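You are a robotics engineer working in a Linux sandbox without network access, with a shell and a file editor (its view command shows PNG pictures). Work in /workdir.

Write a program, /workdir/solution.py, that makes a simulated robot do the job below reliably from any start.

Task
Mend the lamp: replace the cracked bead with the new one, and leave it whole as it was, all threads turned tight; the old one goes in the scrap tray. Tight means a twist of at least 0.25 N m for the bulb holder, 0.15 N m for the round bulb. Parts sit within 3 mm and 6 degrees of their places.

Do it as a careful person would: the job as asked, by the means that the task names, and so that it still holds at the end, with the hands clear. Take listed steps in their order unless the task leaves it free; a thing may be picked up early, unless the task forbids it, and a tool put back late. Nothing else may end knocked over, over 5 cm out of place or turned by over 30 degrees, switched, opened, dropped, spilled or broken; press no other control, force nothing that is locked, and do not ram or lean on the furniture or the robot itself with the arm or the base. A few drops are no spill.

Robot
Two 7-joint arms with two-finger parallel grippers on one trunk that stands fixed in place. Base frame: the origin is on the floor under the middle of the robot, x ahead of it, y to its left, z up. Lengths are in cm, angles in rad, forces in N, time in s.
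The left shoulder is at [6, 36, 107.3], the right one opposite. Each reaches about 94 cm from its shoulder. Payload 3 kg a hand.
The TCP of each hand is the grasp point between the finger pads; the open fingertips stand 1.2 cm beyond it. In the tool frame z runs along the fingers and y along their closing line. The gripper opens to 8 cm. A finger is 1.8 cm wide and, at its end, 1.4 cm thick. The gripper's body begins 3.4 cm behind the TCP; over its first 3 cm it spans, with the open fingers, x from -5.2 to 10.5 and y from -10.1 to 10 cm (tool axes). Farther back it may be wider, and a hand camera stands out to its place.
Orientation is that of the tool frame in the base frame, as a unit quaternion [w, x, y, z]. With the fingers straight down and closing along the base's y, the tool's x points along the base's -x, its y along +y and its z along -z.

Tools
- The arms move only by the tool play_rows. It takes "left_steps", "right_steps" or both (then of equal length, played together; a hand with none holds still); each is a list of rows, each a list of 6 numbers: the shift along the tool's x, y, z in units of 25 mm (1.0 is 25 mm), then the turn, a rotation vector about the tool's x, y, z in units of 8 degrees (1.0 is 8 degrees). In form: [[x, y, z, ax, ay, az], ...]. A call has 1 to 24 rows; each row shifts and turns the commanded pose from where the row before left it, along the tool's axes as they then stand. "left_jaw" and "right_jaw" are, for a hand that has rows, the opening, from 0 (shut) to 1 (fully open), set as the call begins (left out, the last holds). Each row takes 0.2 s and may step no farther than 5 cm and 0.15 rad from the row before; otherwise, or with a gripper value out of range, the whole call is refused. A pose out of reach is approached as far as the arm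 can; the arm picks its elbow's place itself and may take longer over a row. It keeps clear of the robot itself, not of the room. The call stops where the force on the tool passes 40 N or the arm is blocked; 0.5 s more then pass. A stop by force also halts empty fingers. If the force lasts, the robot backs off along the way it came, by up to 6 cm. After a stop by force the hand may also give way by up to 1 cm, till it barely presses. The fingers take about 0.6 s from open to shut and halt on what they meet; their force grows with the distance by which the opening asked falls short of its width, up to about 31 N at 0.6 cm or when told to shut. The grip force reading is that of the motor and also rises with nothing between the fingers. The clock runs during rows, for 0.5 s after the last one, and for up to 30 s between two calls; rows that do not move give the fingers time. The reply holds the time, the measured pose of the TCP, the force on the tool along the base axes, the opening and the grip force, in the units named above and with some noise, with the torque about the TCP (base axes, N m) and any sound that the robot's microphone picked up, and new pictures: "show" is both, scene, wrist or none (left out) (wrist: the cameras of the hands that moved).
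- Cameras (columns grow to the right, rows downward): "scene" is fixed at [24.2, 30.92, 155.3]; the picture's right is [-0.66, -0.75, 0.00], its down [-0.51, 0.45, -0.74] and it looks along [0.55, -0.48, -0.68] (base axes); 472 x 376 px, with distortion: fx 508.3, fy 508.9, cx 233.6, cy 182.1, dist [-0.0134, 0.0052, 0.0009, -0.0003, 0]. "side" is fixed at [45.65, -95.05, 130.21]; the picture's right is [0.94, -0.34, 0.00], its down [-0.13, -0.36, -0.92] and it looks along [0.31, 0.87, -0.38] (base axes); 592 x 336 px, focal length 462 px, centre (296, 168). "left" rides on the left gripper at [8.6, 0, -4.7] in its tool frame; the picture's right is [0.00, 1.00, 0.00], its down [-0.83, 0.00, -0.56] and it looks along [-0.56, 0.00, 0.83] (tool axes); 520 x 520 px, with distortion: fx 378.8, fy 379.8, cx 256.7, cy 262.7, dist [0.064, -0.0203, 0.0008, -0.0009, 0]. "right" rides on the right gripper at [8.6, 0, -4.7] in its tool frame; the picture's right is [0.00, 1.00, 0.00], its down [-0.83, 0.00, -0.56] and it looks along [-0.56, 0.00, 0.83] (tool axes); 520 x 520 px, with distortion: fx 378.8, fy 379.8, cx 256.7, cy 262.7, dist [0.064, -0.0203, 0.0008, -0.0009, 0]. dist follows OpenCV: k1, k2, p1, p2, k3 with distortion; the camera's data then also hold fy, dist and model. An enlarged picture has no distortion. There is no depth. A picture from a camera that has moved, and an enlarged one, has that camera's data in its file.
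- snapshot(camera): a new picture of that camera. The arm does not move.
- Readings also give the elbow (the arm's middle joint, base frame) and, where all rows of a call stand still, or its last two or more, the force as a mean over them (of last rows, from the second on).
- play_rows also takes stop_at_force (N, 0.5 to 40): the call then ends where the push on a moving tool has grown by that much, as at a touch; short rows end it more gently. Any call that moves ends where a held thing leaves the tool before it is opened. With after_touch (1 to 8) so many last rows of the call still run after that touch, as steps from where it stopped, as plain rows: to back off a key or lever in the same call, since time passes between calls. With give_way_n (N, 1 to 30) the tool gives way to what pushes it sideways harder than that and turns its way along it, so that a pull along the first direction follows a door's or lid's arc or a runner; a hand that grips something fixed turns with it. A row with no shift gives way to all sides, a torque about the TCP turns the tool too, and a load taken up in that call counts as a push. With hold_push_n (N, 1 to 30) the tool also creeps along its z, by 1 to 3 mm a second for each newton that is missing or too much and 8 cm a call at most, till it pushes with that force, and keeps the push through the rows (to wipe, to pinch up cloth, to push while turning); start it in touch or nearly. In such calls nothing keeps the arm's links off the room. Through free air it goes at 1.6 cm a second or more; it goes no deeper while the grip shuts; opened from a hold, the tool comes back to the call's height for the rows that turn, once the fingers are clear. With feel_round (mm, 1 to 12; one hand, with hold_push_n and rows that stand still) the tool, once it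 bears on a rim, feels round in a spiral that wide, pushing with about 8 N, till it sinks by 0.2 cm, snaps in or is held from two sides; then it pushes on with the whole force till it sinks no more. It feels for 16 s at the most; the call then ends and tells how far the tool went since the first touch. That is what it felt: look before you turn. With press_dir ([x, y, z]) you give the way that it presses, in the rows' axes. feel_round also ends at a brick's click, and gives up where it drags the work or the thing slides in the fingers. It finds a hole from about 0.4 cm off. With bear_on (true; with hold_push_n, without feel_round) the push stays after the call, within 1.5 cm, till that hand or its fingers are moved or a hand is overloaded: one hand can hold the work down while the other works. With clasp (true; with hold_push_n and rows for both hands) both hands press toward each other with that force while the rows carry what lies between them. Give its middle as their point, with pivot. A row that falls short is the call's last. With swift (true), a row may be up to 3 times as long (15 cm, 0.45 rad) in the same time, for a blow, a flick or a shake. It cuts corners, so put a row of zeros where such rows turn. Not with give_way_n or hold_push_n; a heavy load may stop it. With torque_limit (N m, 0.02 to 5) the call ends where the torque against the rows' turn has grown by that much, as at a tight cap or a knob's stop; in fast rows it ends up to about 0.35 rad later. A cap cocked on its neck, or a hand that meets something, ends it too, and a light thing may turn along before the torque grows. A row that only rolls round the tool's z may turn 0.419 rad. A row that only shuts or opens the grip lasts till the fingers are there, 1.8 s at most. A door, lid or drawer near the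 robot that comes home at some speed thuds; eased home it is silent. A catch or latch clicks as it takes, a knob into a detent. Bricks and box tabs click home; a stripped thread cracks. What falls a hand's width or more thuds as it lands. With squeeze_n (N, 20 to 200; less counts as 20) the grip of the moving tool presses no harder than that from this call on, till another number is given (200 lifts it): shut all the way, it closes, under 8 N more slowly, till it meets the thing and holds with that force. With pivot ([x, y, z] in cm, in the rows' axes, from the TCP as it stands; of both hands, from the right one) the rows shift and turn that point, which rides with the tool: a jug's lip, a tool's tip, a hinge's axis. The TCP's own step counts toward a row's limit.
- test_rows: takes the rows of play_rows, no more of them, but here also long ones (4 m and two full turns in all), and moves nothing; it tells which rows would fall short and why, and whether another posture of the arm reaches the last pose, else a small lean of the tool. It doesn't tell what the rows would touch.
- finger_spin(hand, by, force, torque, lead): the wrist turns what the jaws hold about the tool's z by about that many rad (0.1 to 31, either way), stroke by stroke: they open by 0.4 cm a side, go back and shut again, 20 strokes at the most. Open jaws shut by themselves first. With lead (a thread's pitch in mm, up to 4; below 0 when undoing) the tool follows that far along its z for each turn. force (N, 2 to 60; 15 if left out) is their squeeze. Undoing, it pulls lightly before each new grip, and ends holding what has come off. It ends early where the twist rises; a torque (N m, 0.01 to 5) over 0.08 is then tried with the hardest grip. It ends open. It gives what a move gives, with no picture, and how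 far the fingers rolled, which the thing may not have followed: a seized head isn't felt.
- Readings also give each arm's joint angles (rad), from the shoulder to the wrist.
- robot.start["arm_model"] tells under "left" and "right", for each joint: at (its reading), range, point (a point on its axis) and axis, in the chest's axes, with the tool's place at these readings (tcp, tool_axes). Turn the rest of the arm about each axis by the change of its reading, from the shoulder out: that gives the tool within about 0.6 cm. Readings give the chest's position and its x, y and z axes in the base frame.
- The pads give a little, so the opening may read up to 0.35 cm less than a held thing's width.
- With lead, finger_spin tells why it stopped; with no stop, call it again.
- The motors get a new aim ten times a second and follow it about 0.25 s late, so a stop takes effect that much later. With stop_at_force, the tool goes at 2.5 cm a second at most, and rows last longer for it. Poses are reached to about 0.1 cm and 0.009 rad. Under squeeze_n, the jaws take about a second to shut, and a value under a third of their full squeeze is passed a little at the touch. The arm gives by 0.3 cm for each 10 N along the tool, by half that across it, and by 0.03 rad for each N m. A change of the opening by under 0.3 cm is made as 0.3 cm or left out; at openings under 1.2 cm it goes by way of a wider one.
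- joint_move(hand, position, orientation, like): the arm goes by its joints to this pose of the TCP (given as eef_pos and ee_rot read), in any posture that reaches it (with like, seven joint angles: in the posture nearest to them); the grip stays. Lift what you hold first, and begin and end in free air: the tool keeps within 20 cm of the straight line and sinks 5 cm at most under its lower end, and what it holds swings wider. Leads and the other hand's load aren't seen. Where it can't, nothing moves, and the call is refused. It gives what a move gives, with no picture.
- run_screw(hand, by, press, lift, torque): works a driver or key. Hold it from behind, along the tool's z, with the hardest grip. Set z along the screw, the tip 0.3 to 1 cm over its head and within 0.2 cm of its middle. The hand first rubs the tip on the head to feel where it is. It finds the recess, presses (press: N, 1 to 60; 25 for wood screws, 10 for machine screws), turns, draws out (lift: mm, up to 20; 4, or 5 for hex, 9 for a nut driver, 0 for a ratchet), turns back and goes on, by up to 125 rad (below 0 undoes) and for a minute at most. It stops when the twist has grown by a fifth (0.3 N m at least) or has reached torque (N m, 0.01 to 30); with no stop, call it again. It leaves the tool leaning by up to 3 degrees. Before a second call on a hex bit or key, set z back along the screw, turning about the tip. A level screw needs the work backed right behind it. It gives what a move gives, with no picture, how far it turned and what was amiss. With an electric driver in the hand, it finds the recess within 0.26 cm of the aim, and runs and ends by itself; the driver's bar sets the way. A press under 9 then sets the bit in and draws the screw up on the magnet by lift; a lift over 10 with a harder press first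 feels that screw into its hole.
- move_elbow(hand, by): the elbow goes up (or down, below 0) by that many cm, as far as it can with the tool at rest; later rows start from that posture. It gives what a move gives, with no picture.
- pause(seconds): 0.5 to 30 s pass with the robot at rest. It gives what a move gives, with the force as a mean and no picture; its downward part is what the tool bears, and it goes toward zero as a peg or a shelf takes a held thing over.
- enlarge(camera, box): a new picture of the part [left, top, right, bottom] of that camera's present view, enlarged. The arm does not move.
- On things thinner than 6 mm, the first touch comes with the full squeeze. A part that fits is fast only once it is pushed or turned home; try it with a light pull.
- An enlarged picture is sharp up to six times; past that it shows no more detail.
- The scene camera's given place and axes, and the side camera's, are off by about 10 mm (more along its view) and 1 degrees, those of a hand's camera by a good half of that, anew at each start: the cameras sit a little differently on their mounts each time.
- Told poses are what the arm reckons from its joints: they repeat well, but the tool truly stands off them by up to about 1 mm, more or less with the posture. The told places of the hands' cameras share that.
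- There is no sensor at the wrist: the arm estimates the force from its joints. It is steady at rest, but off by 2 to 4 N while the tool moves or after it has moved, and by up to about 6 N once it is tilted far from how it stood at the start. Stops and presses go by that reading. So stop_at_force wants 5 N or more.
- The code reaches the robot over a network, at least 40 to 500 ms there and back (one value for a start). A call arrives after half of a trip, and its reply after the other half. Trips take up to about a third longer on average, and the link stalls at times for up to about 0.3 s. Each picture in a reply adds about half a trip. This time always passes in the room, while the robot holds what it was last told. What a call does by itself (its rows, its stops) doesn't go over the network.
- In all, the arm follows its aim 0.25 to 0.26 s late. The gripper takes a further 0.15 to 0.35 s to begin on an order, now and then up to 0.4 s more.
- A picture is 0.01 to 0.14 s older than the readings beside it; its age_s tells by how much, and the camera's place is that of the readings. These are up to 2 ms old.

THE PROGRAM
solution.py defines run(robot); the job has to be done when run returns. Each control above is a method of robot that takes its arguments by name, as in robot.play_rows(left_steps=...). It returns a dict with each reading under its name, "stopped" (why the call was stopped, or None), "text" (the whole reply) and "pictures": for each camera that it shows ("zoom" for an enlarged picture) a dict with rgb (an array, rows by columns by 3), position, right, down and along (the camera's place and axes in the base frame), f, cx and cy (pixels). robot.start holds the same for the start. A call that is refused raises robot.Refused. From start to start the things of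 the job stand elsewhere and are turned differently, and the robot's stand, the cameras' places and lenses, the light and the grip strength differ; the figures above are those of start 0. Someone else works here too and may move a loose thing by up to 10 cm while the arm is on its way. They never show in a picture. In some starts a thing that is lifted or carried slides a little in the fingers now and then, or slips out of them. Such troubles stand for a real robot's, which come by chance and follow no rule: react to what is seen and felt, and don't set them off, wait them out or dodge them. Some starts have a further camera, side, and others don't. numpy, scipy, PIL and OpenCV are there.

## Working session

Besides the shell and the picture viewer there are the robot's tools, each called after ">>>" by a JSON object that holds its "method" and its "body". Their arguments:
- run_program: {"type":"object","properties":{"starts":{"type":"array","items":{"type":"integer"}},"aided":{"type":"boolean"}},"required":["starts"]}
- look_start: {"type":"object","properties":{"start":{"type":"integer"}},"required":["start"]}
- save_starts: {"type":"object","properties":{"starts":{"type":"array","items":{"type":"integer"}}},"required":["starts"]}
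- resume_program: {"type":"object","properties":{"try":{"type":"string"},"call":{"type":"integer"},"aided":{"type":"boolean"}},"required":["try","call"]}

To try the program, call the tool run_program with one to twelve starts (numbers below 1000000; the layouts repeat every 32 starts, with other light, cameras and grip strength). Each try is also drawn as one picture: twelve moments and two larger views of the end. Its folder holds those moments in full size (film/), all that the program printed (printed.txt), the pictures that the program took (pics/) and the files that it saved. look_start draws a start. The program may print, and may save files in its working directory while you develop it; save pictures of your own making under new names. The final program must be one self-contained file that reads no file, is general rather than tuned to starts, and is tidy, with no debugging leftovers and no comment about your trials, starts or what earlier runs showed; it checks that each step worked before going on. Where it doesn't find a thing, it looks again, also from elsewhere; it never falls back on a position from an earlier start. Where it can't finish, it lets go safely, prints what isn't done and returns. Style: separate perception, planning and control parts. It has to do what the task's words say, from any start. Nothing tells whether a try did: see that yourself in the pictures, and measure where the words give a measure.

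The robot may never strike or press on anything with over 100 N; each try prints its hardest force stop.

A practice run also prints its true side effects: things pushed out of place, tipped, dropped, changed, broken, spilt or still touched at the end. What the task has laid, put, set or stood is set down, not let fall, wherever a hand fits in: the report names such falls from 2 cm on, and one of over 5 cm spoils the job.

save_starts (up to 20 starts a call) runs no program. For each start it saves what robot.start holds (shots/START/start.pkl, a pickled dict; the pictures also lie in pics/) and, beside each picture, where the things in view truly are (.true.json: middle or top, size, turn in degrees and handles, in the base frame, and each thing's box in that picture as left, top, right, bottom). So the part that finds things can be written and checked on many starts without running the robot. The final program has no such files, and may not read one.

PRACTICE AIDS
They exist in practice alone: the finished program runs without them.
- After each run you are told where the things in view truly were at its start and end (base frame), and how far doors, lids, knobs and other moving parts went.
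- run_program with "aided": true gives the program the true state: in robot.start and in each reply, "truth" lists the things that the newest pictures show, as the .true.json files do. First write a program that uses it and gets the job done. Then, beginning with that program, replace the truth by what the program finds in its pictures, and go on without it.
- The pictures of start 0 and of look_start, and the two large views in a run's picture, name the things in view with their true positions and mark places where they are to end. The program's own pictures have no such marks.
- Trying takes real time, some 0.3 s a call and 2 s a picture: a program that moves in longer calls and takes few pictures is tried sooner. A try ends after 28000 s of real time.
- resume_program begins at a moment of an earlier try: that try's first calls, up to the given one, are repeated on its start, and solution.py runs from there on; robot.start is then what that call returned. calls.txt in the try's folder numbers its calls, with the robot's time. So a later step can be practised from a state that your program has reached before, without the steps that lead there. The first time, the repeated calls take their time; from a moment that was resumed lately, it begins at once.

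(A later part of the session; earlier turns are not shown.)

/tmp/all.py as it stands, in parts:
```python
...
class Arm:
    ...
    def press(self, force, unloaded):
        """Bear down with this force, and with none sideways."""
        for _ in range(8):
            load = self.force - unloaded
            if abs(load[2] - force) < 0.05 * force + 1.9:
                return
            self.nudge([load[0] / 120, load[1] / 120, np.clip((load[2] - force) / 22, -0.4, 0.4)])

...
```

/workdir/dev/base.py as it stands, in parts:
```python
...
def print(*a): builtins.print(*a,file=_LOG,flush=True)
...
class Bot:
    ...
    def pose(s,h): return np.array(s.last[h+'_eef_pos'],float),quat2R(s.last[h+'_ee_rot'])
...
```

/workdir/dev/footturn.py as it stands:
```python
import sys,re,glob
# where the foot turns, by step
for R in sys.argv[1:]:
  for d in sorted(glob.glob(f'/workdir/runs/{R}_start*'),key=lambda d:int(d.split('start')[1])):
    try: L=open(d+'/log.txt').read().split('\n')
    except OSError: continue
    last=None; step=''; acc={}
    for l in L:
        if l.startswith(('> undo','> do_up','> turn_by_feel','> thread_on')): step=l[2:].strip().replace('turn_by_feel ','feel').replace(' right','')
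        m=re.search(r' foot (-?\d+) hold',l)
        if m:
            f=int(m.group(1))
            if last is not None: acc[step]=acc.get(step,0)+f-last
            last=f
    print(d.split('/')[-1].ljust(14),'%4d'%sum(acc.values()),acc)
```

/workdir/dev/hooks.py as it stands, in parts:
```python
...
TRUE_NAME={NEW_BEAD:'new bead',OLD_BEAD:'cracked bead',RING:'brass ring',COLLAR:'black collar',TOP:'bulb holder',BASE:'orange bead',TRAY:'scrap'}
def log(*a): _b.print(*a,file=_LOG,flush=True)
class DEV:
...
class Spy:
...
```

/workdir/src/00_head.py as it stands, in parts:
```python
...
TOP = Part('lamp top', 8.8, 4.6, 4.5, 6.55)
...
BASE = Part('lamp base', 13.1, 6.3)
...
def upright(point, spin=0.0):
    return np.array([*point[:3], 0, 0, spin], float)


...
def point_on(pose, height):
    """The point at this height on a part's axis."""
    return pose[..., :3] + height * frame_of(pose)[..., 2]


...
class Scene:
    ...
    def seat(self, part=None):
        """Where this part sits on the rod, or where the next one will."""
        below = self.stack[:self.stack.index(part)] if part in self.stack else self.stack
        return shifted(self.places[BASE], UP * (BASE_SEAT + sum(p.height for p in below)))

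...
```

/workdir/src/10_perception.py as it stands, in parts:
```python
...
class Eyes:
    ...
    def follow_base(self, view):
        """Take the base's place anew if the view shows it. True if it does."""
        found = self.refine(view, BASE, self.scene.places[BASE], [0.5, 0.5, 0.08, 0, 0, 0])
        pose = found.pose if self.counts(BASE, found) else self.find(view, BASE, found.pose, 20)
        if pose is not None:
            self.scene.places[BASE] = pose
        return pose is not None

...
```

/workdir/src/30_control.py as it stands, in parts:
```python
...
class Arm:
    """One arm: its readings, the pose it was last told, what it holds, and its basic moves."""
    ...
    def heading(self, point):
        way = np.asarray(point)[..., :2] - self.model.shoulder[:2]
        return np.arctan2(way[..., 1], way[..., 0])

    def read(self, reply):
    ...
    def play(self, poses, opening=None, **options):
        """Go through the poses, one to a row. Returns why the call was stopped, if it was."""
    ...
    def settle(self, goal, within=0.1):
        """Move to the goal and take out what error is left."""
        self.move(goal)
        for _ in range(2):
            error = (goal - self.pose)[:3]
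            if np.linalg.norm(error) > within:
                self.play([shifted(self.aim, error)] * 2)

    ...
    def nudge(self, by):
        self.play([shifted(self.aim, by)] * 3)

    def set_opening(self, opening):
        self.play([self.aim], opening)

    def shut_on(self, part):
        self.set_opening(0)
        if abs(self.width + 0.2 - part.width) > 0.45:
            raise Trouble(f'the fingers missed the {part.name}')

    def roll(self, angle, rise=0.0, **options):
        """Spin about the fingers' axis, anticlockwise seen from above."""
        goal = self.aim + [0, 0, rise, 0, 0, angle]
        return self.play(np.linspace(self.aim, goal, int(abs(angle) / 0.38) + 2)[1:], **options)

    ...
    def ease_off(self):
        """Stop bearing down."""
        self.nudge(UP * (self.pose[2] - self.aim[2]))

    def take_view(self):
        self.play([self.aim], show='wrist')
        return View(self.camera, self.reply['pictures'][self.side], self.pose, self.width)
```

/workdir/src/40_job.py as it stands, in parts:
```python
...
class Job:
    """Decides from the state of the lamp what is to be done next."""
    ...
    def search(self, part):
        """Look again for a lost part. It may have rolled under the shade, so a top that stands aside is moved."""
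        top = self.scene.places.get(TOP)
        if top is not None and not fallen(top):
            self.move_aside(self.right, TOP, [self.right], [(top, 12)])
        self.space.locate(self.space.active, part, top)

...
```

```bash
cd /workdir && python dev/footturn.py 032; L=runs/032_start2024/log.txt; grep "calibrate" $L | tail -1 | cut -c1-200; n=$(grep -n "^> undo" $L | cut -d: -f1); sed -n "$n,$((n+28))p" $L | sed 's/ \+/ /g; s/q4 [0-9.]* //; s/stopped in.*/STOP/' | cut -c1-140; echo ....; n=$(grep -n "^> do_up" $L | cut -d: -f1);  sed -n "$n,$((n+34))p" $L | sed 's/ \+/ /g; s/q4 [0-9.]* //; s/stopped in.*/STOP/' | cut -c1-140
```

```text
032_start2021   -15 {'': 0, 'undo': 0, 'thread_on': 0, 'do_up': -13, 'feel30': -1, 'feel1': -1}
032_start2024   -23 {'': 0, 'undo': -2, 'thread_on': 0, 'do_up': -20, 'feel30': -1, 'feel1': 0}
< calibrate (view, view) 0.10 = None [ 0.46 -0.3   0.43] [-0.29 -0.17 -0.17] True ERR [-0.01  0.07 -0.01] tilt 0/0 
> undo
 [27] 65.1 r n1 right_jaw=0.71 [ 72.14 -12.69 92.52] F [-0.4 -0. -0. ] M -0.07 w 5.7 q7 0.14 foot -98 hold 0 z86.2
 [28] 66.4 r n3 [ 72.15 -12.7 92.48] F [-0.6 0.4 -0.7] M -0.07 w 5.7 q7 0.93 foot -98 hold 0 z86.2
 [29] 67.3 r n1 show=wrist [ 72.14 -12.68 92.47] F [-0.2 0.4 -0.7] M -0.09 w 5.7 q7 0.93 foot -98 hold 0 z86.2
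< follow_base view = True ERR [ 0.21 -0. -0.01] tilt 0/0 
 [30] 68.4 r n1 [ 72.13 -12.72 92.6 ] F [-0.7 0.1 -1.1] M -0.09 w 5.7 q7 0.93 foot -98 hold 0 z86.2
 [31] 70.3 r n1 right_jaw=0.00 [ 72.11 -12.76 92.58] F [-1.5 -1.4 -1. ] M -0.04 w 4.28 q7 0.93 foot -98 hold 0 z86.2
 [32] 71.6 r n3 [ 72.1 -12.81 92.58] F [-4. -2.8 5.6] M -0.02 w 4.28 q7 0.92 foot -98 hold 0 z86.2
 [33] 72.9 r n3 [ 72.11 -12.81 92.58] F [-5.2 -3.3 9.4] M -0.01 w 4.28 q7 0.92 foot -98 hold 0 z86.2
 [34] 75.4 r n9 [ 72.01 -12.77 92.59] F [-2.1 -1.7 10.9] M -0.02 w 4.28 q7 -2.14 foot -95 hold -173 z86.2
> holds [-0.7 0.1 -1.1]
 [35] 76.6 r n3 [ 72.01 -12.76 92.59] F [-0.4 -2.5 3.3] M -0.08 w 4.28 q7 -2.14 foot -95 hold -173 z86.2
 [36] 77.9 r n3 [ 72. -12.8 92.6] F [ 0.9 1. -0. ] M -0.06 w 4.28 q7 -2.14 foot -95 hold -173 z86.2
 [37] 79.6 r n13 stop_at_force=5.50 [ 72.01 -12.77 92.59] F [-0.4 0.3 -0.2] M -0.02 w 4.28 q7 -2.14 foot -95 hold -173 z86.2 STOP
< holds = True 
 [38] 80.9 r n1 right_jaw=0.71 [ 72.05 -12.85 92.6 ] F [-0.6 0.3 -0.6] M -0.08 w 5.69 q7 -2.14 foot -95 hold -173 z86.2
 [39] 83.3 r n9 [ 72.08 -12.81 92.62] F [-0.8 -1.1 -0.1] M -0.14 w 5.69 q7 0.94 foot -95 hold -173 z86.2
 [40] 84.2 r n1 show=wrist [ 72.08 -12.82 92.58] F [-0.8 -1.1 -0. ] M -0.15 w 5.69 q7 0.93 foot -95 hold -173 z86.2
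< follow_base view = True ERR [ 0.18 0.06 -0.01] tilt 0/0 
 [41] 85.3 r n1 [ 72.33 -12.79 92.66] F [-1.2 -0.9 -0.1] M -0.23 w 5.69 q7 0.93 foot -95 hold -173 z86.2
 [42] 87.2 r n1 right_jaw=0.00 [ 72.29 -12.87 92.64] F [-2. -2.3 0. ] M -0.19 w 4.3 q7 0.92 foot -95 hold -173 z86.2
 [43] 88.5 r n3 [ 72.29 -12.86 92.64] F [-4. -4.2 5.2] M -0.21 w 4.3 q7 0.93 foot -95 hold -173 z86.2
 [44] 89.8 r n3 [ 72.3 -12.86 92.64] F [-5.4 -3.6 11.5] M -0.23 w 4.3 q7 0.93 foot -95 hold -173 z86.2
 [45] 92.3 r n9 [ 72.13 -12.54 92.68] F [-6.9 0.4 11.5] M 0.0 w 4.3 q7 -2.15 foot -98 hold 20 z86.3
> holds [-1.2 -0.9 -0.1]
 [46] 93.6 r n3 [ 72.13 -12.56 92.69] F [-2.8 1.9 5. ] M 0.01 w 4.3 q7 -2.15 foot -98 hold 20 z86.3
 [47] 94.8 r n3 [ 72.12 -12.6 92.69] F [-1.9 1.6 1.6] M -0.02 w 4.3 q7 -2.15 foot -98 hold 20 z86.3
 [48] 96.7 r n13 stop_at_force=5.50 [ 72.18 -12.71 92.71] F [-1.7 1.2 -0.4] M -0.02 w 4.3 q7 -2.15 foot -98 hold 20 z86.3 STOP
< holds = True 
....
> do_up
 [375] 727.6 r n1 right_jaw=0.71 [ 72.87 -11.83 92.44] F [-0.6 -0.6 0.5] M -0.11 w 5.62 q7 0.01 foot -100 hold -94 z86.6
 [376] 729.8 r n7 [ 72.92 -11.86 92.43] F [-0.5 -0.5 -0.8] M -0.12 w 5.62 q7 -2.29 foot -100 hold -94 z86.6
 [377] 730.7 r n1 show=wrist [ 72.92 -11.85 92.43] F [-0.5 -0.3 -0.8] M -0.11 w 5.62 q7 -2.28 foot -100 hold -94 z86.6
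< follow_base view = True ERR [ 0.16 -0.02 -0.04] tilt 0/0 
 [378] 731.8 r n1 [ 72.88 -11.96 92.64] F [-0.3 -0.7 -0.7] M -0.12 w 5.62 q7 -2.28 foot -100 hold -94 z86.6
 [379] 733.5 r n1 right_jaw=0.00 [ 72.88 -11.95 92.64] F [-0.2 -0.6 -0.6] M -0.14 w 4.42 q7 -2.28 foot -100 hold -94 z86.6
 [380] 734.8 r n3 [ 72.89 -11.95 92.64] F [-2.2 -1.6 6.3] M -0.14 w 4.42 q7 -2.28 foot -100 hold -94 z86.6
 [381] 736.1 r n3 [ 72.9 -11.94 92.63] F [-4.3 -2.6 11.6] M -0.14 w 4.42 q7 -2.28 foot -100 hold -94 z86.6
 [382] 740.2 r n9 torque_limit=0.25 [ 72.92 -11.72 92.7 ] F [ 0.4 5.2 12.9] M -0.07 w 4.41 q7 0.81 foot -108 hold 84 z86.6
 [383] 741.5 r n3 [ 72.92 -11.84 92.73] F [0.9 3.5 1.3] M -0.07 w 4.42 q7 0.81 foot -108 hold 84 z86.6
 [384] 742.7 r n1 right_jaw=0.71 [ 72.9 -12.02 92.68] F [1. 2. 0.6] M -0.07 w 5.74 q7 0.80 foot -108 hold 84 z86.5
 [385] 745.2 r n9 [ 72.85 -11.98 92.65] F [ 0. 0.9 -0.4] M -0.09 w 5.71 q7 -2.28 foot -108 hold 96 z86.5
 [386] 746.1 r n1 show=wrist [ 72.86 -11.99 92.67] F [-0.9 0.7 -0.2] M -0.09 w 5.73 q7 -2.28 foot -108 hold 96 z86.5
< follow_base view = True ERR [ 0.19 -0. -0.08] tilt 0/0 
 [387] 747.2 r n1 [ 73.38 -11.49 92.56] F [-0.8 -0.6 -0.1] M -0.09 w 5.71 q7 -2.27 foot -108 hold 96 z86.5
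 [388] 748.2 r n2 [ 73.23 -11.36 92.58] F [-0.6 -0.6 -0.4] M -0.07 w 5.71 q7 -2.27 foot -108 hold 96 z86.5
 [389] 750.1 r n1 right_jaw=0.00 [ 73.19 -11.43 92.54] F [-0.8 -1. 0. ] M -0.08 w 4.39 q7 -2.27 foot -108 hold 96 z86.5
 [390] 751.3 r n3 [ 73.2 -11.43 92.54] F [-2.6 -1.8 6.4] M -0.08 w 4.39 q7 -2.27 foot -108 hold 96 z86.5
 [391] 752.6 r n3 [ 73.2 -11.43 92.53] F [-3.9 -2.4 10.3] M -0.09 w 4.39 q7 -2.27 foot -108 hold 96 z86.5
 [392] 755.1 r n9 torque_limit=0.25 [ 73.18 -11.37 92.4 ] F [-6.1 -2.9 10. ] M -0.08 w 4.35 q7 0.80 foot -108 hold -94 z86.5
 [393] 756.4 r n3 [ 73.16 -11.36 92.4 ] F [-2.4 -2.3 1.2] M -0.11 w 4.33 q7 0.80 foot -108 hold -94 z86.5
 [394] 757.6 r n1 right_jaw=0.71 [ 73.26 -11.39 92.39] F [-1. -1.5 0.2] M -0.09 w 5.74 q7 0.80 foot -108 hold -94 z86.5
 [395] 760.1 r n9 [ 73.19 -11.39 92.43] F [-0.4 -0.5 1. ] M -0.04 w 5.74 q7 -2.29 foot -108 hold -94 z86.5
 [396] 761.0 r n1 show=wrist [ 73.2 -11.4 92.42] F [-0.2 -0.7 0.8] M -0.04 w 5.74 q7 -2.28 foot -108 hold -94 z86.5
< follow_base view = True ERR [ 0.08 0.05 -0.09] tilt 0/0 
 [397] 762.0 r n1 [ 73.3 -11.37 92.5 ] F [-0.7 -0.6 0.7] M -0.05 w 5.74 q7 -2.28 foot -108 hold -94 z86.5
 [398] 763.8 r n1 right_jaw=0.00 [ 73.3 -11.38 92.51] F [-0.8 -0.6 0.8] M -0.05 w 4.42 q7 -2.28 foot -108 hold -94 z86.5
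 [399] 765.1 r n3 [ 73.3 -11.38 92.5 ] F [-2.8 -1.6 7.6] M -0.05 w 4.42 q7 -2.28 foot -108 hold -94 z86.5
 [400] 766.4 r n3 [ 73.31 -11.38 92.5 ] F [-4.5 -2.4 12.5] M -0.06 w 4.42 q7 -2.28 foot -108 hold -94 z86.5
 [401] 768.9 r n9 torque_limit=0.25 [ 73.28 -11.22 92.39] F [-6.1 -0.1 8.3] M -0.09 w 4.37 q7 0.80 foot -109 hold 77 z86.4
 [402] 770.1 r n3 [ 73.21 -11.25 92.38] F [-3.1 1. 0.7] M -0.06 w 4.37 q7 0.80 foot -109 hold 77 z86.4
 [403] 771.2 r n1 right_jaw=0.71 [ 73.29 -11.48 92.29] F [-2. 0.3 -0. ] M -0.09 w 5.67 q7 0.79 foot -109 hold 77 z86.4
 [404] 773.8 r n9 [ 73.33 -11.43 92.34] F [-0.2 -0.8 0.7] M -0.13 w 5.67 q7 -2.29 foot -109 hold 77 z86.4
 [405] 774.7 r n1 show=wrist [ 73.29 -11.4 92.35] F [-0.1 -0.9 0.2] M -0.1 w 5.67 q7 -2.29 foot -109 hold 77 z86.4
```

>>> {"method": "save_starts", "body": {"starts": [2021,2024]}}

```text
shots/2021: start.pkl, pics/000_scene.true.json, pics/000_right.true.json, pics/000_left.true.json, pics/000_side.true.json
shots/2024: start.pkl, pics/000_scene.true.json, pics/000_right.true.json, pics/000_left.true.json, pics/000_side.true.json
```

```bash
cd /workdir && for s in 2021 2024; do grep -A1 "^> do_up" runs/032_start$s/log.txt | cut -c1-100; done; grep -A1 "^> do_up" runs/030_start3/log.txt | cut -c1-100; cat > dev/mkwalk.py <<'E'
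"""usage: mkwalk.py RUN CALL variants.py -> solution.py that resumes at the bulb and tries stroke variants"""
import sys,json,pickle,numpy as np
run,call,var=sys.argv[1],int(sys.argv[2]),sys.argv[3]
n=int(run.split('start')[1]); st=pickle.load(open(f'/workdir/shots/{n}/start.pkl','rb'))
keep={k:st[k] for k in ('arm_model','chest axes','chest position')}
I=[json.loads(l) for l in open(f'/workdir/runs/{run}/index.jsonl')]; i=[i for i in I if i['n']>call and i['cam']=='right'][0]
src=''.join(open('/workdir/src/'+f).read() for f in('00_head.py','10_perception.py','20_planning.py','30_control.py','40_job.py'))+open('/workdir/dev/hooks.py').read()
src+=f'''
KEEP={json.loads(json.dumps(keep,default=lambda a:np.asarray(a).tolist()))!r}
STATE={i['state']!r}
def foot():
    return np.array([*DEV.truth['orange bead']['centre'][:2],DEV.truth['marble lamp foot']['yaw']])
def run(robot):
    spy=Spy(robot); spy.start={{**robot.start,**KEEP}}
    J=Job(spy); P={{p.name:p for p in TRUE_NAME}}
    J.scene.places={{P[k]:np.array(v) for k,v in STATE['places'].items()}}; J.scene.stack=[P[k] for k in STATE['stack']]
    class T: level=J.scene.places[BASE][2]; front=40; left=50
    J.scene.table=T; c=J.right.camera; c.mount=np.array(STATE['mount']); c.grey=np.array(STATE['grey'],np.float32); c.calibrated=True
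    spy.snapshot(camera='scene')
    try: experiment(J,spy)
    except Exception: _b.print(_tb.format_exc()[-800:])
'''+open(var).read()
open('/workdir/solution.py','w').write(src)
E
cat > dev/walk1.py <<'E'

def press2(arm,force,unloaded):
    for _ in range(8):
        load=arm.force-unloaded
        if abs(load[2]-force)<0.05*force+1.9 and np.hypot(*load[:2])<2.2: return
        arm.nudge([load[0]/70,load[1]/70,np.clip((load[2]-force)/22,-0.4,0.4)*(abs(load[2]-force)>1.5)])
def experiment(J,spy):
    arm,T,sc=J.right,J.thread,J.scene
    def regrip(spin,off):
        arm.set_opening(TOP.width+1.2); spin+=arm.heading(arm.pose); arm.roll(spin-arm.aim[5])
        J.space.eyes.follow_base(arm.take_view())
        c=off(sc.places[BASE][:3].copy())
        arm.settle(upright(point_on(sc.seat(TOP),TOP.grip-0.1)+c,spin)); u=arm.force; arm.shut_on(TOP); return u
    def trial(name,push=13,null=False,gain=0.,row=0.38,**opt):
        out=[]
        for sign in (-1,1):
            st=dict(c=np.zeros(3),last=None); F=[foot()]
            def off(p):
                if st['last'] is not None: st['c']=np.clip(st['c']-gain*(p-st['last'])*[1,1,0],-.35,.35)
                st['last']=p; return st['c']
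            for k in range(5):
                u=regrip(T.STROKE-0.85 if sign<0 else -0.85,off)
                (press2 if null else Arm.press)(arm,push,u)
                a=sign*T.STROKE; goal=arm.aim+[0,0,a*T.RISE,0,0,a]
                arm.play(np.linspace(arm.aim,goal,int(abs(a)/row)+2)[1:],**opt)
                arm.ease_off(); arm.set_opening(TOP.width+1.2); F.append(foot())
            D=np.diff(F,axis=0); out.append('%s move %s turn %s = %d'%('on ' if sign<0 else 'off',D.sum(0)[:2].round(1),D[:,2].astype(int),D[:,2].sum()))
        _b.print(name.ljust(10),' | '.join(out),flush=True)
    trial('base'); trial('push22',push=22); trial('null',null=True); trial('gain',gain=.4); trial('slow',row=.19); trial('null22',push=22,null=True); trial('base')
E
python dev/mkwalk.py 032_start2024 374 dev/walk1.py; python -c "import ast;ast.parse(open('/workdir/solution.py').read())"
```

```text
> do_up
      [289] 522.7 r n1 right_jaw=0.71 [ 80.22 -11.06  92.41] F [0.1 0.4 2.1] M 0.1 w 5.64 q4 0.98 q7
> do_up
      [375] 727.6 r n1 right_jaw=0.71 [ 72.87 -11.83  92.44] F [-0.6 -0.6  0.5] M -0.11 w 5.62 q4 1.
> do_up
      [339] 638.7 r n1 right_jaw=0.71 [ 76.87 -24.71  92.5 ] F [ 1.5 -2.9  0.2] M -0.06 w 5.62 q4 1.
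```

>>> {"method": "resume_program", "body": {"try": "032_start2024", "call": 374, "aided": true}}

```text
start 2024: the program ran to its end; ended at 1953 s after 847 calls; force stops 0; side effects: none; picture: runs/034_start2024/film.png
truly, at the start (base frame, cm): marble lamp foot middle [72.1, -12.8, 80.5], turned -98.0 degrees; orange bead middle [71.9, -12.8, 77.9], turned -98.0 degrees; brass ring middle [71.9, -12.8, 80.1], turned -98.0 degrees; new bead middle [76.2, 13.7, 75.7], turned -172.0 degrees; brass ring middle [71.9, -12.8, 84.5], turned -98.0 degrees; black collar middle [71.9, -12.8, 85.6], turned -98.0 degrees; green enamel shade middle [71.9, -12.8, 89.1], turned -98.0 degrees; bulb holder middle [71.9, -12.8, 87.9], turned -98.0 degrees; round bulb middle [71.9, -12.8, 91.5], turned -98.0 degrees; cracked bead middle [71.9, -12.8, 82.3], turned -98.0 degrees; scrap top [87.0, -3.3, 74.4], turned -116.0 degrees; drying tea towel middle [68.9, 49.8, 118.6], its own corners [[69.4, 38.9, 106.8], [69.6, 60.9, 108.5], [68.3, 59.8, 107.4], [68.7, 37.9, 109.3]], 6% lying open; silver valve middle [85.2, -39.7, 79.1], turned -90.0 degrees; silver valve middle [85.2, -46.3, 79.1], turned -90.0 degrees
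truly, at the end (base frame, cm): marble lamp foot middle [74.8, -10.8, 80.5], turned -106.0 degrees; orange bead middle [74.6, -10.7, 77.9], turned -106.0 degrees; brass ring middle [74.6, -10.7, 80.1], turned -105.0 degrees; new bead middle [74.6, -10.7, 82.3], turned 86.0 degrees; brass ring middle [74.6, -10.7, 84.5], turned -112.0 degrees; black collar middle [74.6, -10.8, 85.6], turned -66.0 degrees; green enamel shade middle [74.6, -10.7, 89.5], turned 178.0 degrees; bulb holder middle [74.6, -10.7, 88.3], turned 179.0 degrees; round bulb middle [74.6, -10.7, 91.9], turned 179.0 degrees; cracked bead middle [87.3, -3.5, 76.1], turned -99.0 degrees; scrap top [87.0, -3.3, 74.4], turned -116.0 degrees; bulb stand middle [85.0, -18.0, 75.0], turned -90.0 degrees; scrap tray middle [87.0, -3.3, 75.1], turned -116.0 degrees; drying tea towel middle [68.9, 49.8, 118.6], its own corners [[69.4, 38.9, 106.8], [69.6, 60.9, 108.5], [68.3, 59.8, 107.4], [68.7, 37.9, 109.3]], 6% lying open; silver valve middle [85.2, -39.7, 79.1], turned -90.0 degrees; orange valve middle [92.4, -36.4, 79.1], turned -90.0 degrees
base       on  move [0.1 0.1] turn [0 0 0 0 0] = 0 | off move [0.1 0. ] turn [0 0 0 0 0] = 0
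push22     on  move [0.1 0.1] turn [0 0 0 0 0] = 0 | off move [0.1 0. ] turn [0 0 0 0 0] = 0
null       on  move [0.1 0.1] turn [-1  0  0  0  0] = -1 | off move [0.1 0. ] turn [0 0 0 0 0] = 0
gain       on  move [0.1 0.2] turn [ 0  0  0 -1  0] = -1 | off move [ 0.3 -0.1] turn [0 0 0 0 2] = 2
slow       on  move [0.1 0.4] turn [-1 -1 -1  0  0] = -3 | off move [ 0.2 -0.1] turn [0 0 0 0 1] = 1
null22     on  move [0.2 0.2] turn [ 0 -2  0  0  0] = -2 | off move [0. 0.] turn [0 0 0 0 0] = 0
base       on  move [0.2 0.3] turn [-1  0  0  0 -2] = -3 | off move [0.2 0. ] turn [0 1 0 0 0] = 1
```

```bash
cd /workdir && L=runs/032_start2024/log.txt; grep "torque_limit" $L | sed 's/ \+/ /g; s/q4 [0-9.]* //; s/stopped in.*/STOP/' | cut -c1-140; L=runs/034_start2024/log.txt; sed -n 1,12p $L | sed 's/ \+/ /g; s/q4 [0-9.]* //; s/stopped in.*/STOP/' | cut -c1-140; sed "s/^    trial('base'); trial('push22'.*/    trial('limit',torque_limit=0.25); trial('base'); trial('limit',torque_limit=0.25); trial('limit2',torque_limit=2.0)/" dev/walk1.py > dev/walk2.py; python dev/mkwalk.py 032_start2024 374 dev/walk2.py
```

```text
 [382] 740.2 r n9 torque_limit=0.25 [ 72.92 -11.72 92.7 ] F [ 0.4 5.2 12.9] M -0.07 w 4.41 q7 0.81 foot -108 hold 84 z86.6
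 [392] 755.1 r n9 torque_limit=0.25 [ 73.18 -11.37 92.4 ] F [-6.1 -2.9 10. ] M -0.08 w 4.35 q7 0.80 foot -108 hold -94 z86.5
 [401] 768.9 r n9 torque_limit=0.25 [ 73.28 -11.22 92.39] F [-6.1 -0.1 8.3] M -0.09 w 4.37 q7 0.80 foot -109 hold 77 z86.4
 [410] 782.9 r n9 torque_limit=0.25 [ 73.47 -11.14 92.51] F [-1.7 2.3 11.9] M -0.14 w 4.41 q7 0.80 foot -115 hold -106 z86.4
 [420] 798.7 r n9 torque_limit=0.25 [ 73.64 -10.81 92.6 ] F [-1.1 -0.3 11.4] M -0.16 w 4.33 q7 0.81 foot -117 hold 66 z86.3
 [430] 813.7 r n9 torque_limit=0.25 [ 73.8 -10.62 92.54] F [-1.7 2.7 10.5] M -0.26 w 4.33 q7 0.80 foot -120 hold -121 z86.3
 [441] 829.3 r n3 torque_limit=0.25 [ 73.92 -10.62 92.55] F [-6.7 -5.6 12.7] M 0.05 w 4.3 q7 -1.37 foot -120 hold -177 z86.3
 [2] 727.9 r n1 right_jaw=0.71 [ 72.86 -11.82 92.42] F [-0.2 -0.2 0.5] M -0.08 w 5.62 q7 0.01 foot -100 hold -94 z86.6
 [3] 730.0 r n7 [ 72.84 -11.77 92.43] F [ 0.1 -0.2 -0.7] M -0.04 w 5.62 q7 -2.28 foot -100 hold -94 z86.6
 [4] 730.9 r n1 show=wrist [ 72.86 -11.79 92.43] F [-0.3 -0.1 -0.7] M -0.03 w 5.62 q7 -2.27 foot -100 hold -94 z86.6
< follow_base view = True ERR [ 0.14 -0. -0.04] tilt 0/0 
 [5] 731.9 r n1 [ 72.78 -11.86 92.65] F [-0.7 -0.4 -1. ] M -0.02 w 5.62 q7 -2.27 foot -100 hold -94 z86.6
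 [6] 733.7 r n1 right_jaw=0.00 [ 72.77 -11.91 92.63] F [-1.1 -0.8 -0.5] M -0.04 w 4.42 q7 -2.27 foot -100 hold -94 z86.6
 [7] 735.0 r n3 [ 72.77 -11.91 92.62] F [-3.2 -1.5 6.1] M -0.03 w 4.42 q7 -2.27 foot -100 hold -94 z86.6
 [8] 736.2 r n3 [ 72.78 -11.91 92.62] F [-5. -2.3 10.8] M -0.03 w 4.42 q7 -2.27 foot -100 hold -94 z86.6
 [9] 738.7 r n9 [ 72.71 -11.87 92.54] F [-7. -1.9 11.6] M -0.11 w 4.39 q7 0.81 foot -100 hold 76 z86.5
 [10] 740.1 r n3 [ 72.73 -11.87 92.55] F [-3.4 -0.6 0.7] M -0.07 w 4.39 q7 0.81 foot -100 hold 76 z86.5
 [11] 741.2 r n1 right_jaw=0.71 [ 72.8 -11.87 92.51] F [-1.4 -0.1 0.7] M -0.02 w 5.7 q7 0.81 foot -100 hold 76 z86.5
 [12] 742.1 r n1 right_jaw=0.71 [ 72.8 -11.87 92.52] F [-0.4 0.2 0.8] M -0.02 w 5.7 q7 0.81 foot -100 hold 76 z86.5
```

>>> {"method": "resume_program", "body": {"try": "032_start2024", "call": 374, "aided": true}}

```text
start 2024: the program ran to its end; ended at 1368 s after 440 calls; force stops 0; side effects: none; picture: runs/035_start2024/film.png
truly, at the start (base frame, cm): marble lamp foot middle [72.1, -12.8, 80.5], turned -98.0 degrees; orange bead middle [71.9, -12.8, 77.9], turned -98.0 degrees; brass ring middle [71.9, -12.8, 80.1], turned -98.0 degrees; new bead middle [76.2, 13.7, 75.7], turned -172.0 degrees; brass ring middle [71.9, -12.8, 84.5], turned -98.0 degrees; black collar middle [71.9, -12.8, 85.6], turned -98.0 degrees; green enamel shade middle [71.9, -12.8, 89.1], turned -98.0 degrees; bulb holder middle [71.9, -12.8, 87.9], turned -98.0 degrees; round bulb middle [71.9, -12.8, 91.5], turned -98.0 degrees; cracked bead middle [71.9, -12.8, 82.3], turned -98.0 degrees; scrap top [87.0, -3.3, 74.4], turned -116.0 degrees; drying tea towel middle [68.9, 49.8, 118.6], its own corners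 [[69.4, 38.9, 106.8], [69.6, 60.9, 108.5], [68.3, 59.8, 107.4], [68.7, 37.9, 109.3]], 6% lying open; silver valve middle [85.2, -39.7, 79.1], turned -90.0 degrees; silver valve middle [85.2, -46.3, 79.1], turned -90.0 degrees
truly, at the end (base frame, cm): marble lamp foot middle [74.1, -9.9, 80.5], turned -120.0 degrees; orange bead middle [74.0, -9.7, 77.9], turned -120.0 degrees; brass ring middle [73.9, -9.7, 80.1], turned -120.0 degrees; new bead middle [73.9, -9.7, 82.3], turned 72.0 degrees; brass ring middle [73.9, -9.7, 84.5], turned -123.0 degrees; black collar middle [74.0, -9.7, 85.6], turned -95.0 degrees; green enamel shade middle [74.0, -9.8, 89.5], turned 94.0 degrees; bulb holder middle [73.9, -9.8, 88.3], turned 99.0 degrees; round bulb middle [73.9, -9.8, 91.9], turned 99.0 degrees; cracked bead middle [87.3, -3.5, 76.1], turned -99.0 degrees; scrap top [87.0, -3.3, 74.4], turned -116.0 degrees; bulb stand middle [85.0, -18.0, 75.0], turned -90.0 degrees; scrap tray middle [87.0, -3.3, 75.1], turned -116.0 degrees; drying tea towel middle [68.9, 49.8, 118.6], its own corners [[69.4, 38.9, 106.8], [69.6, 60.9, 108.5], [68.3, 59.8, 107.4], [68.7, 37.9, 109.3]], 6% lying open; silver valve middle [85.2, -39.7, 79.1], turned -90.0 degrees; orange valve middle [92.4, -36.4, 79.1], turned -90.0 degrees
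limit      on  move [0.1 0.3] turn [ 0  0  0 -2  0] = -2 | off move [0.1 0. ] turn [0 0 0 0 0] = 0
base       on  move [0.3 0.6] turn [-1 -1  0 -3 -2] = -7 | off move [0.1 0.1] turn [0 0 0 0 0] = 0
limit      on  move [0.2 0.5] turn [-1 -3  0 -1  0] = -5 | off move [0.1 0. ] turn [0 0 0 0 0] = 0
limit2     on  move [0.2 0.6] turn [ 0  0 -3 -2 -1] = -6 | off move [0.2 0.1] turn [0 0 0 0 0] = 0
```

```bash
cd /workdir && cat > dev/walk3.py <<'E'

def experiment(J,spy):
    arm,T,sc=J.right,J.thread,J.scene
    def regrip(spin,off):
        arm.set_opening(TOP.width+1.2); spin+=arm.heading(arm.pose); arm.roll(spin-arm.aim[5])
        J.space.eyes.follow_base(arm.take_view())
        c=off(sc.places[BASE][:3].copy())
        arm.settle(upright(point_on(sc.seat(TOP),TOP.grip-0.1)+c,spin)); u=arm.force; arm.shut_on(TOP); return u
    def trial(name,bias,push=13,gain=0.,row=0.38,signs=(-1,1),n=5,**opt):
        out=[]
        for sign in signs:
            st=dict(c=np.zeros(3),last=None); F=[foot()]
            def off(p):
                if st['last'] is not None: st['c']=np.clip(st['c']-gain*(p-st['last'])*[1,1,0],-.35,.35)
                st['last']=p; return st['c']+[*bias,0]
            for k in range(n):
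                u=regrip(T.STROKE-0.85 if sign<0 else -0.85,off)
                arm.press(push,u)
                a=sign*T.STROKE; goal=arm.aim+[0,0,a*T.RISE*('give_way_n' not in opt),0,0,a]
                arm.play(np.linspace(arm.aim,goal,int(abs(a)/row)+2)[1:],**opt)
                if 'give_way_n' in opt: arm.aim=arm.pose.copy()
                arm.ease_off(); arm.set_opening(TOP.width+1.2); F.append(foot())
            D=np.diff(F,axis=0); out.append('%s move %s turn %s = %d'%('on ' if sign<0 else 'off',D.sum(0)[:2].round(1),D[:,2].astype(int),D[:,2].sum()))
        _b.print(name.ljust(8),bias,' | '.join(out),flush=True)
    trial('pre',(0,0),signs=(-1,),n=1)
    PLAN(trial)
def PLAN(trial):
    for name,k in (('base',{}),('push22',dict(push=22)),('gain',dict(gain=.4)),('push28',dict(push=28)),('both',dict(push=22,gain=.4))):
        for bias in ((.15,.05),(-.3,-.15)): trial(name,bias,**k)
E
python dev/mkwalk.py 032_start2024 374 dev/walk3.py
```

```text
(no output)
```

>>> {"method": "resume_program", "body": {"try": "032_start2024", "call": 374, "aided": true}}

```text
start 2024: the program ran to its end; ended at 2559 s after 1277 calls; force stops 0; side effects: none; picture: runs/036_start2024/film.png
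truly, at the start (base frame, cm): marble lamp foot middle [72.1, -12.8, 80.5], turned -98.0 degrees; orange bead middle [71.9, -12.8, 77.9], turned -98.0 degrees; brass ring middle [71.9, -12.8, 80.1], turned -98.0 degrees; new bead middle [76.2, 13.7, 75.7], turned -172.0 degrees; brass ring middle [71.9, -12.8, 84.5], turned -98.0 degrees; black collar middle [71.9, -12.8, 85.6], turned -98.0 degrees; green enamel shade middle [71.9, -12.8, 89.1], turned -98.0 degrees; bulb holder middle [71.9, -12.8, 87.9], turned -98.0 degrees; round bulb middle [71.9, -12.8, 91.5], turned -98.0 degrees; cracked bead middle [71.9, -12.8, 82.3], turned -98.0 degrees; scrap top [87.0, -3.3, 74.4], turned -116.0 degrees; drying tea towel middle [68.9, 49.8, 118.6], its own corners [[69.4, 38.9, 106.8], [69.6, 60.9, 108.5], [68.3, 59.8, 107.4], [68.7, 37.9, 109.3]], 6% lying open; silver valve middle [85.2, -39.7, 79.1], turned -90.0 degrees; silver valve middle [85.2, -46.3, 79.1], turned -90.0 degrees
truly, at the end (base frame, cm): marble lamp foot middle [71.9, -10.7, 80.5], turned -134.0 degrees; orange bead middle [71.7, -10.6, 77.9], turned -134.0 degrees; brass ring middle [71.7, -10.6, 80.1], turned -133.0 degrees; new bead middle [71.7, -10.6, 82.3], turned 59.0 degrees; brass ring middle [71.7, -10.6, 84.5], turned -125.0 degrees; black collar middle [71.7, -10.6, 85.6], turned -105.0 degrees; green enamel shade middle [71.8, -10.6, 89.5], turned 56.0 degrees; bulb holder middle [71.8, -10.6, 88.3], turned 46.0 degrees; round bulb middle [71.8, -10.6, 91.9], turned 46.0 degrees; cracked bead middle [87.3, -3.5, 76.1], turned -99.0 degrees; scrap top [87.0, -3.3, 74.4], turned -116.0 degrees; bulb stand middle [85.0, -18.0, 75.0], turned -90.0 degrees; scrap tray middle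 [87.0, -3.3, 75.1], turned -116.0 degrees; drying tea towel middle [68.9, 49.8, 118.6], its own corners [[69.4, 38.9, 106.8], [69.6, 60.9, 108.5], [68.3, 59.8, 107.4], [68.7, 37.9, 109.3]], 6% lying open; silver valve middle [85.2, -39.7, 79.1], turned -90.0 degrees; orange valve middle [92.4, -36.4, 79.1], turned -90.0 degrees
pre      (0, 0) on  move [0. 0.] turn [0] = 0
base     (0.15, 0.05) on  move [0.5 1.4] turn [-1  0 -4 -4 -6] = -15 | off move [ 0.6 -0.2] turn [1 2 1 2 0] = 6
base     (-0.3, -0.15) on  move [-0.3 -0.8] turn [ 0 -5 -1 -3  0] = -9 | off move [-0.2 -0.1] turn [ 0  0  0  0 -1] = -1
push22   (0.15, 0.05) on  move [0.5 1. ] turn [-1 -5  0  0 -4] = -10 | off move [ 0.6 -0.1] turn [ 4  0  0  0 -1] = 3
push22   (-0.3, -0.15) on  move [-0.5 -0.2] turn [ 0  0  0 -1  0] = -1 | off move [-0.1  0. ] turn [0 0 0 0 0] = 0
gain     (0.15, 0.05) on  move [0.3 0.6] turn [-3  0 -4  0  0] = -7 | off move [ 1.  -0.3] turn [7 2 0 1 0] = 10
gain     (-0.3, -0.15) on  move [-0.2 -0.4] turn [ 0 -1 -1  0  0] = -2 | off move [-0.1  0. ] turn [0 0 0 0 0] = 0
push28   (0.15, 0.05) on  move [0.4 0.3] turn [-7  0  0  0  0] = -7 | off move [0.4 0.2] turn [ 0  0  0 -2  0] = -2
push28   (-0.3, -0.15) on  move [-2.4  0.1] turn [ 0 -1  1  0  0] = 0 | off move [-0.3 -0.2] turn [ 0 -1  0  0  0] = -1
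both     (0.15, 0.05) on  move [0.1 0.1] turn [0 0 0 0 0] = 0 | off move [0.2 0.2] turn [0 0 0 0 0] = 0
both     (-0.3, -0.15) on  move [-1.3 -0.1] turn [0 0 1 0 0] = 1 | off move [-0.2 -0.2] turn [0 0 0 1 0] = 1
```

```bash
cd /workdir && L=runs/036_start2024/log.txt; grep -n "follow_base" $L | awk '{print NR": "$0}' | sed -n '72,76p;92,96p' | cut -c1-90; n=$(grep -n "follow_base" $L | sed -n 73p | cut -d: -f1); sed -n "$n,$((n+16))p" $L | sed 's/ \+/ /g; s/q4 [0-9.]* //; s/stopped in.*/STOP/' | cut -c1-125; echo; grep -n "show=wrist" $L | sed -n '72,77p;92,97p' | sed 's/ \+/ /g' | cut -c1-60
```

```text
72: 930:< follow_base view = True ERR [ 0.11  0.01 -0.06] tilt 0/0 
73: 946:< follow_base view = True ERR [-0.05 -0.03 -0.2 ] tilt 0/0 
74: 963:< follow_base view = True ERR [-0.17  0.02 -0.29] tilt 0/0 
75: 979:< follow_base view = True ERR [-0.15  0.02 -0.33] tilt 0/0 
76: 995:< follow_base view = True ERR [-0.1   0.04 -0.36] tilt 0/0 
92: 1230:< follow_base view = True ERR [-0.09 -0.04 -0.16] tilt 0/0 
93: 1246:< follow_base view = True ERR [-0.16  0.02 -0.23] tilt 0/0 
94: 1262:< follow_base view = True ERR [-0.07 -0.02 -0.32] tilt 0/0 
95: 1278:< follow_base view = True ERR [-0.13 -0.02 -0.36] tilt 0/0 
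96: 1294:< follow_base view = True ERR [-0.14  0.05 -0.39] tilt 0/0 
< follow_base view = True ERR [-0.05 -0.03 -0.2 ] tilt 0/0 
 [875] 1984.9 r n1 [ 75.07 -10.68 92.22] F [-0.3 0.9 0.1] M -0.23 w 5.71 q7 -2.27 foot -135 hold -31 z86.5
 [876] 1986.0 r n2 [ 75.15 -10.61 92.59] F [-0.7 0.9 -0.2] M -0.2 w 5.71 q7 -2.27 foot -135 hold -31 z86.5
 [877] 1987.0 r n2 [ 75.22 -10.66 92.4 ] F [-0.4 0.2 0. ] M -0.13 w 5.71 q7 -2.27 foot -135 hold -31 z86.5
 [878] 1988.8 r n1 right_jaw=0.00 [ 75.23 -10.53 92.4 ] F [1.2 2.5 0.2] M -0.14 w 4.37 q7 -2.27 foot -135 hold -31 z86.5
 [879] 1990.1 r n3 [ 75.26 -10.48 92.38] F [0.5 2. 5.9] M -0.11 w 4.37 q7 -2.27 foot -135 hold -31 z86.5
 [880] 1991.4 r n3 [ 75.27 -10.48 92.37] F [-2.1 1.5 11.2] M -0.09 w 4.37 q7 -2.27 foot -135 hold -31 z86.5
 [881] 1992.7 r n3 [ 75.29 -10.46 92.31] F [-3.4 0.4 17. ] M -0.08 w 4.35 q7 -2.27 foot -135 hold -31 z86.5
 [882] 1994.4 r n3 [ 75.3 -10.47 91.87] F [-1.2 0.6 17.4] M -0.03 w 4.09 q7 -2.27
 [883] 1995.7 r n3 [ 75.3 -10.47 91.86] F [-2.8 -0.2 22.7] M -0.01 w 4.09 q7 -2.27
 [884] 1997.0 r n3 [ 75.3 -10.46 91.86] F [-1.7 -0.5 27.1] M -0.02 w 4.09 q7 -2.27
 [885] 1999.5 r n9 [ 75.73 -10.73 91.83] F [ 8.2 0.2 24.2] M -0.04 w 4.09 q7 0.81
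 [886] 2000.8 r n3 [ 75.32 -10.74 91.85] F [5. 0.6 2.4] M 0.01 w 4.09 q7 0.82
 [887] 2002.7 r n1 right_jaw=0.71 [ 75.33 -10.77 91.81] F [ 0.3 1.1 -0.7] M -0.01 w 5.69 q7 0.82
 [888] 2003.6 r n1 right_jaw=0.71 [ 75.34 -10.77 91.81] F [-0.8 0.9 -0.4] M 0.0 w 5.69 q7 0.82
 [889] 2006.0 r n9 [ 75.15 -10.58 91.8 ] F [-0.1 1.3 3. ] M -0.04 w 5.69 q7 -2.28
 [890] 2006.9 r n1 show=wrist [ 75.14 -10.59 91.8 ] F [-0.3 1.5 2.9] M -0.03 w 5.69 q7 -2.27

929: [859] 1961.8 r n1 show=wrist [ 75.8 -10.64 92.68] F [ 0
945: [874] 1983.9 r n1 show=wrist [ 75.3 -10.55 91.86] F [-0
962: [890] 2006.9 r n1 show=wrist [ 75.14 -10.59 91.8 ] F [-
978: [905] 2029.2 r n1 show=wrist [ 74.63 -10.68 91.78] F [-
994: [920] 2051.5 r n1 show=wrist [ 74.09 -10.57 91.71] F [-
1010: [935] 2072.3 r n1 show=wrist [ 73.48 -10.55 91.67] F [
1229: [1139] 2361.9 r n1 show=wrist [ 73.4 -10.48 92.97] F [
1245: [1154] 2383.1 r n1 show=wrist [ 72.67 -10.4 92.23] F [
1261: [1169] 2404.3 r n1 show=wrist [ 72.15 -10.36 92.01] F 
1277: [1184] 2425.4 r n1 show=wrist [ 72.06 -10.37 91.95] F 
1293: [1199] 2447.0 r n1 show=wrist [ 71.88 -10.51 91.85] F 
1308: [1213] 2466.1 r n1 show=wrist [ 71.77 -10.52 91.79] F 
```

```bash
cd /workdir && python - <<'E'
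import re,glob
def rows(f): 
    for l in open(f):
        m=re.search(r'r n(\d+) (.*?)\[ *([\d.]+) +(-?[\d.]+) +([\d.]+) *\] F \[ *(-?[\d.]+) +(-?[\d.]+) +(-?[\d.]+) *\] M \S+ w ([\d.]+)',l)
        if m: yield int(m.group(1)),float(m.group(5)),float(m.group(8)),float(m.group(9))
print('experiment: strokes with push>16 (z, F, w)')
print(' '.join('%.1f/%d/%.2f'%r[1:] for r in rows('runs/036_start2024/log.txt') if r[0]==9 and r[2]>16))
print('real runs, bracing: least width, least z')
out=[]
for f in sorted(glob.glob('runs/02[57]_start*/log.txt')+glob.glob('runs/03[02]_start*/log.txt')):
    R=[r for r in rows(f) if r[2]>18 and 4<r[3]<4.6 and 91<r[1]<93.5]
    if R: out.append('%.2f/%.1f'%(min(r[3] for r in R),min(r[1] for r in R)))
print(' '.join(out))
E
```

```text
experiment: strokes with push>16 (z, F, w)
92.6/22/4.39 92.6/20/4.39 92.5/17/4.39 91.7/21/4.06 92.4/22/4.37 92.6/19/4.32 92.8/21/4.33 92.8/20/4.32 92.7/24/4.39 92.7/23/4.39 91.9/19/4.04 91.8/19/4.11 92.6/17/4.39 92.6/19/4.37 92.5/20/4.39 92.6/21/4.30 92.7/19/4.32 92.7/20/4.37 92.7/20/4.38 92.7/20/4.42 91.9/25/4.11 91.8/26/4.06 91.8/27/4.06 91.7/26/4.09 91.7/24/4.11 92.6/28/4.42 92.6/28/4.37 92.7/27/4.42 92.5/23/4.42 92.8/26/4.46 91.9/23/4.11 91.8/24/4.09 91.8/25/4.11 91.8/23/4.09 91.7/23/4.06 92.5/26/4.33 92.7/26/4.35 92.7/25/4.35 92.7/27/4.41 92.7/28/4.42 91.9/20/4.06 91.8/21/4.11 91.8/19/4.06 91.7/19/4.11 91.7/18/4.06 92.6/22/4.35 92.8/23/4.35 92.7/20/4.39 92.8/19/4.42 92.7/22/4.41 92.0/19/4.06 91.8/18/4.11 91.8/19/4.06 91.7/19/4.11 91.7/19/4.06 92.6/21/4.33 92.6/22/4.38 92.6/20/4.37 92.7/20/4.42 91.9/21/4.06
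real runs, bracing: least width, least z
4.29/92.5 4.30/92.4 4.28/92.4 4.29/92.5 4.30/92.4 4.30/92.4 4.28/92.5 4.23/92.4 4.29/92.5 4.26/92.5 4.29/92.5 4.29/92.4 4.24/92.6 4.06/91.8 4.29/92.5 4.28/92.4 4.22/92.5 4.26/92.4 4.28/92.5 4.29/92.5 4.30/92.6 4.23/92.5 4.22/92.5 4.28/92.5
```

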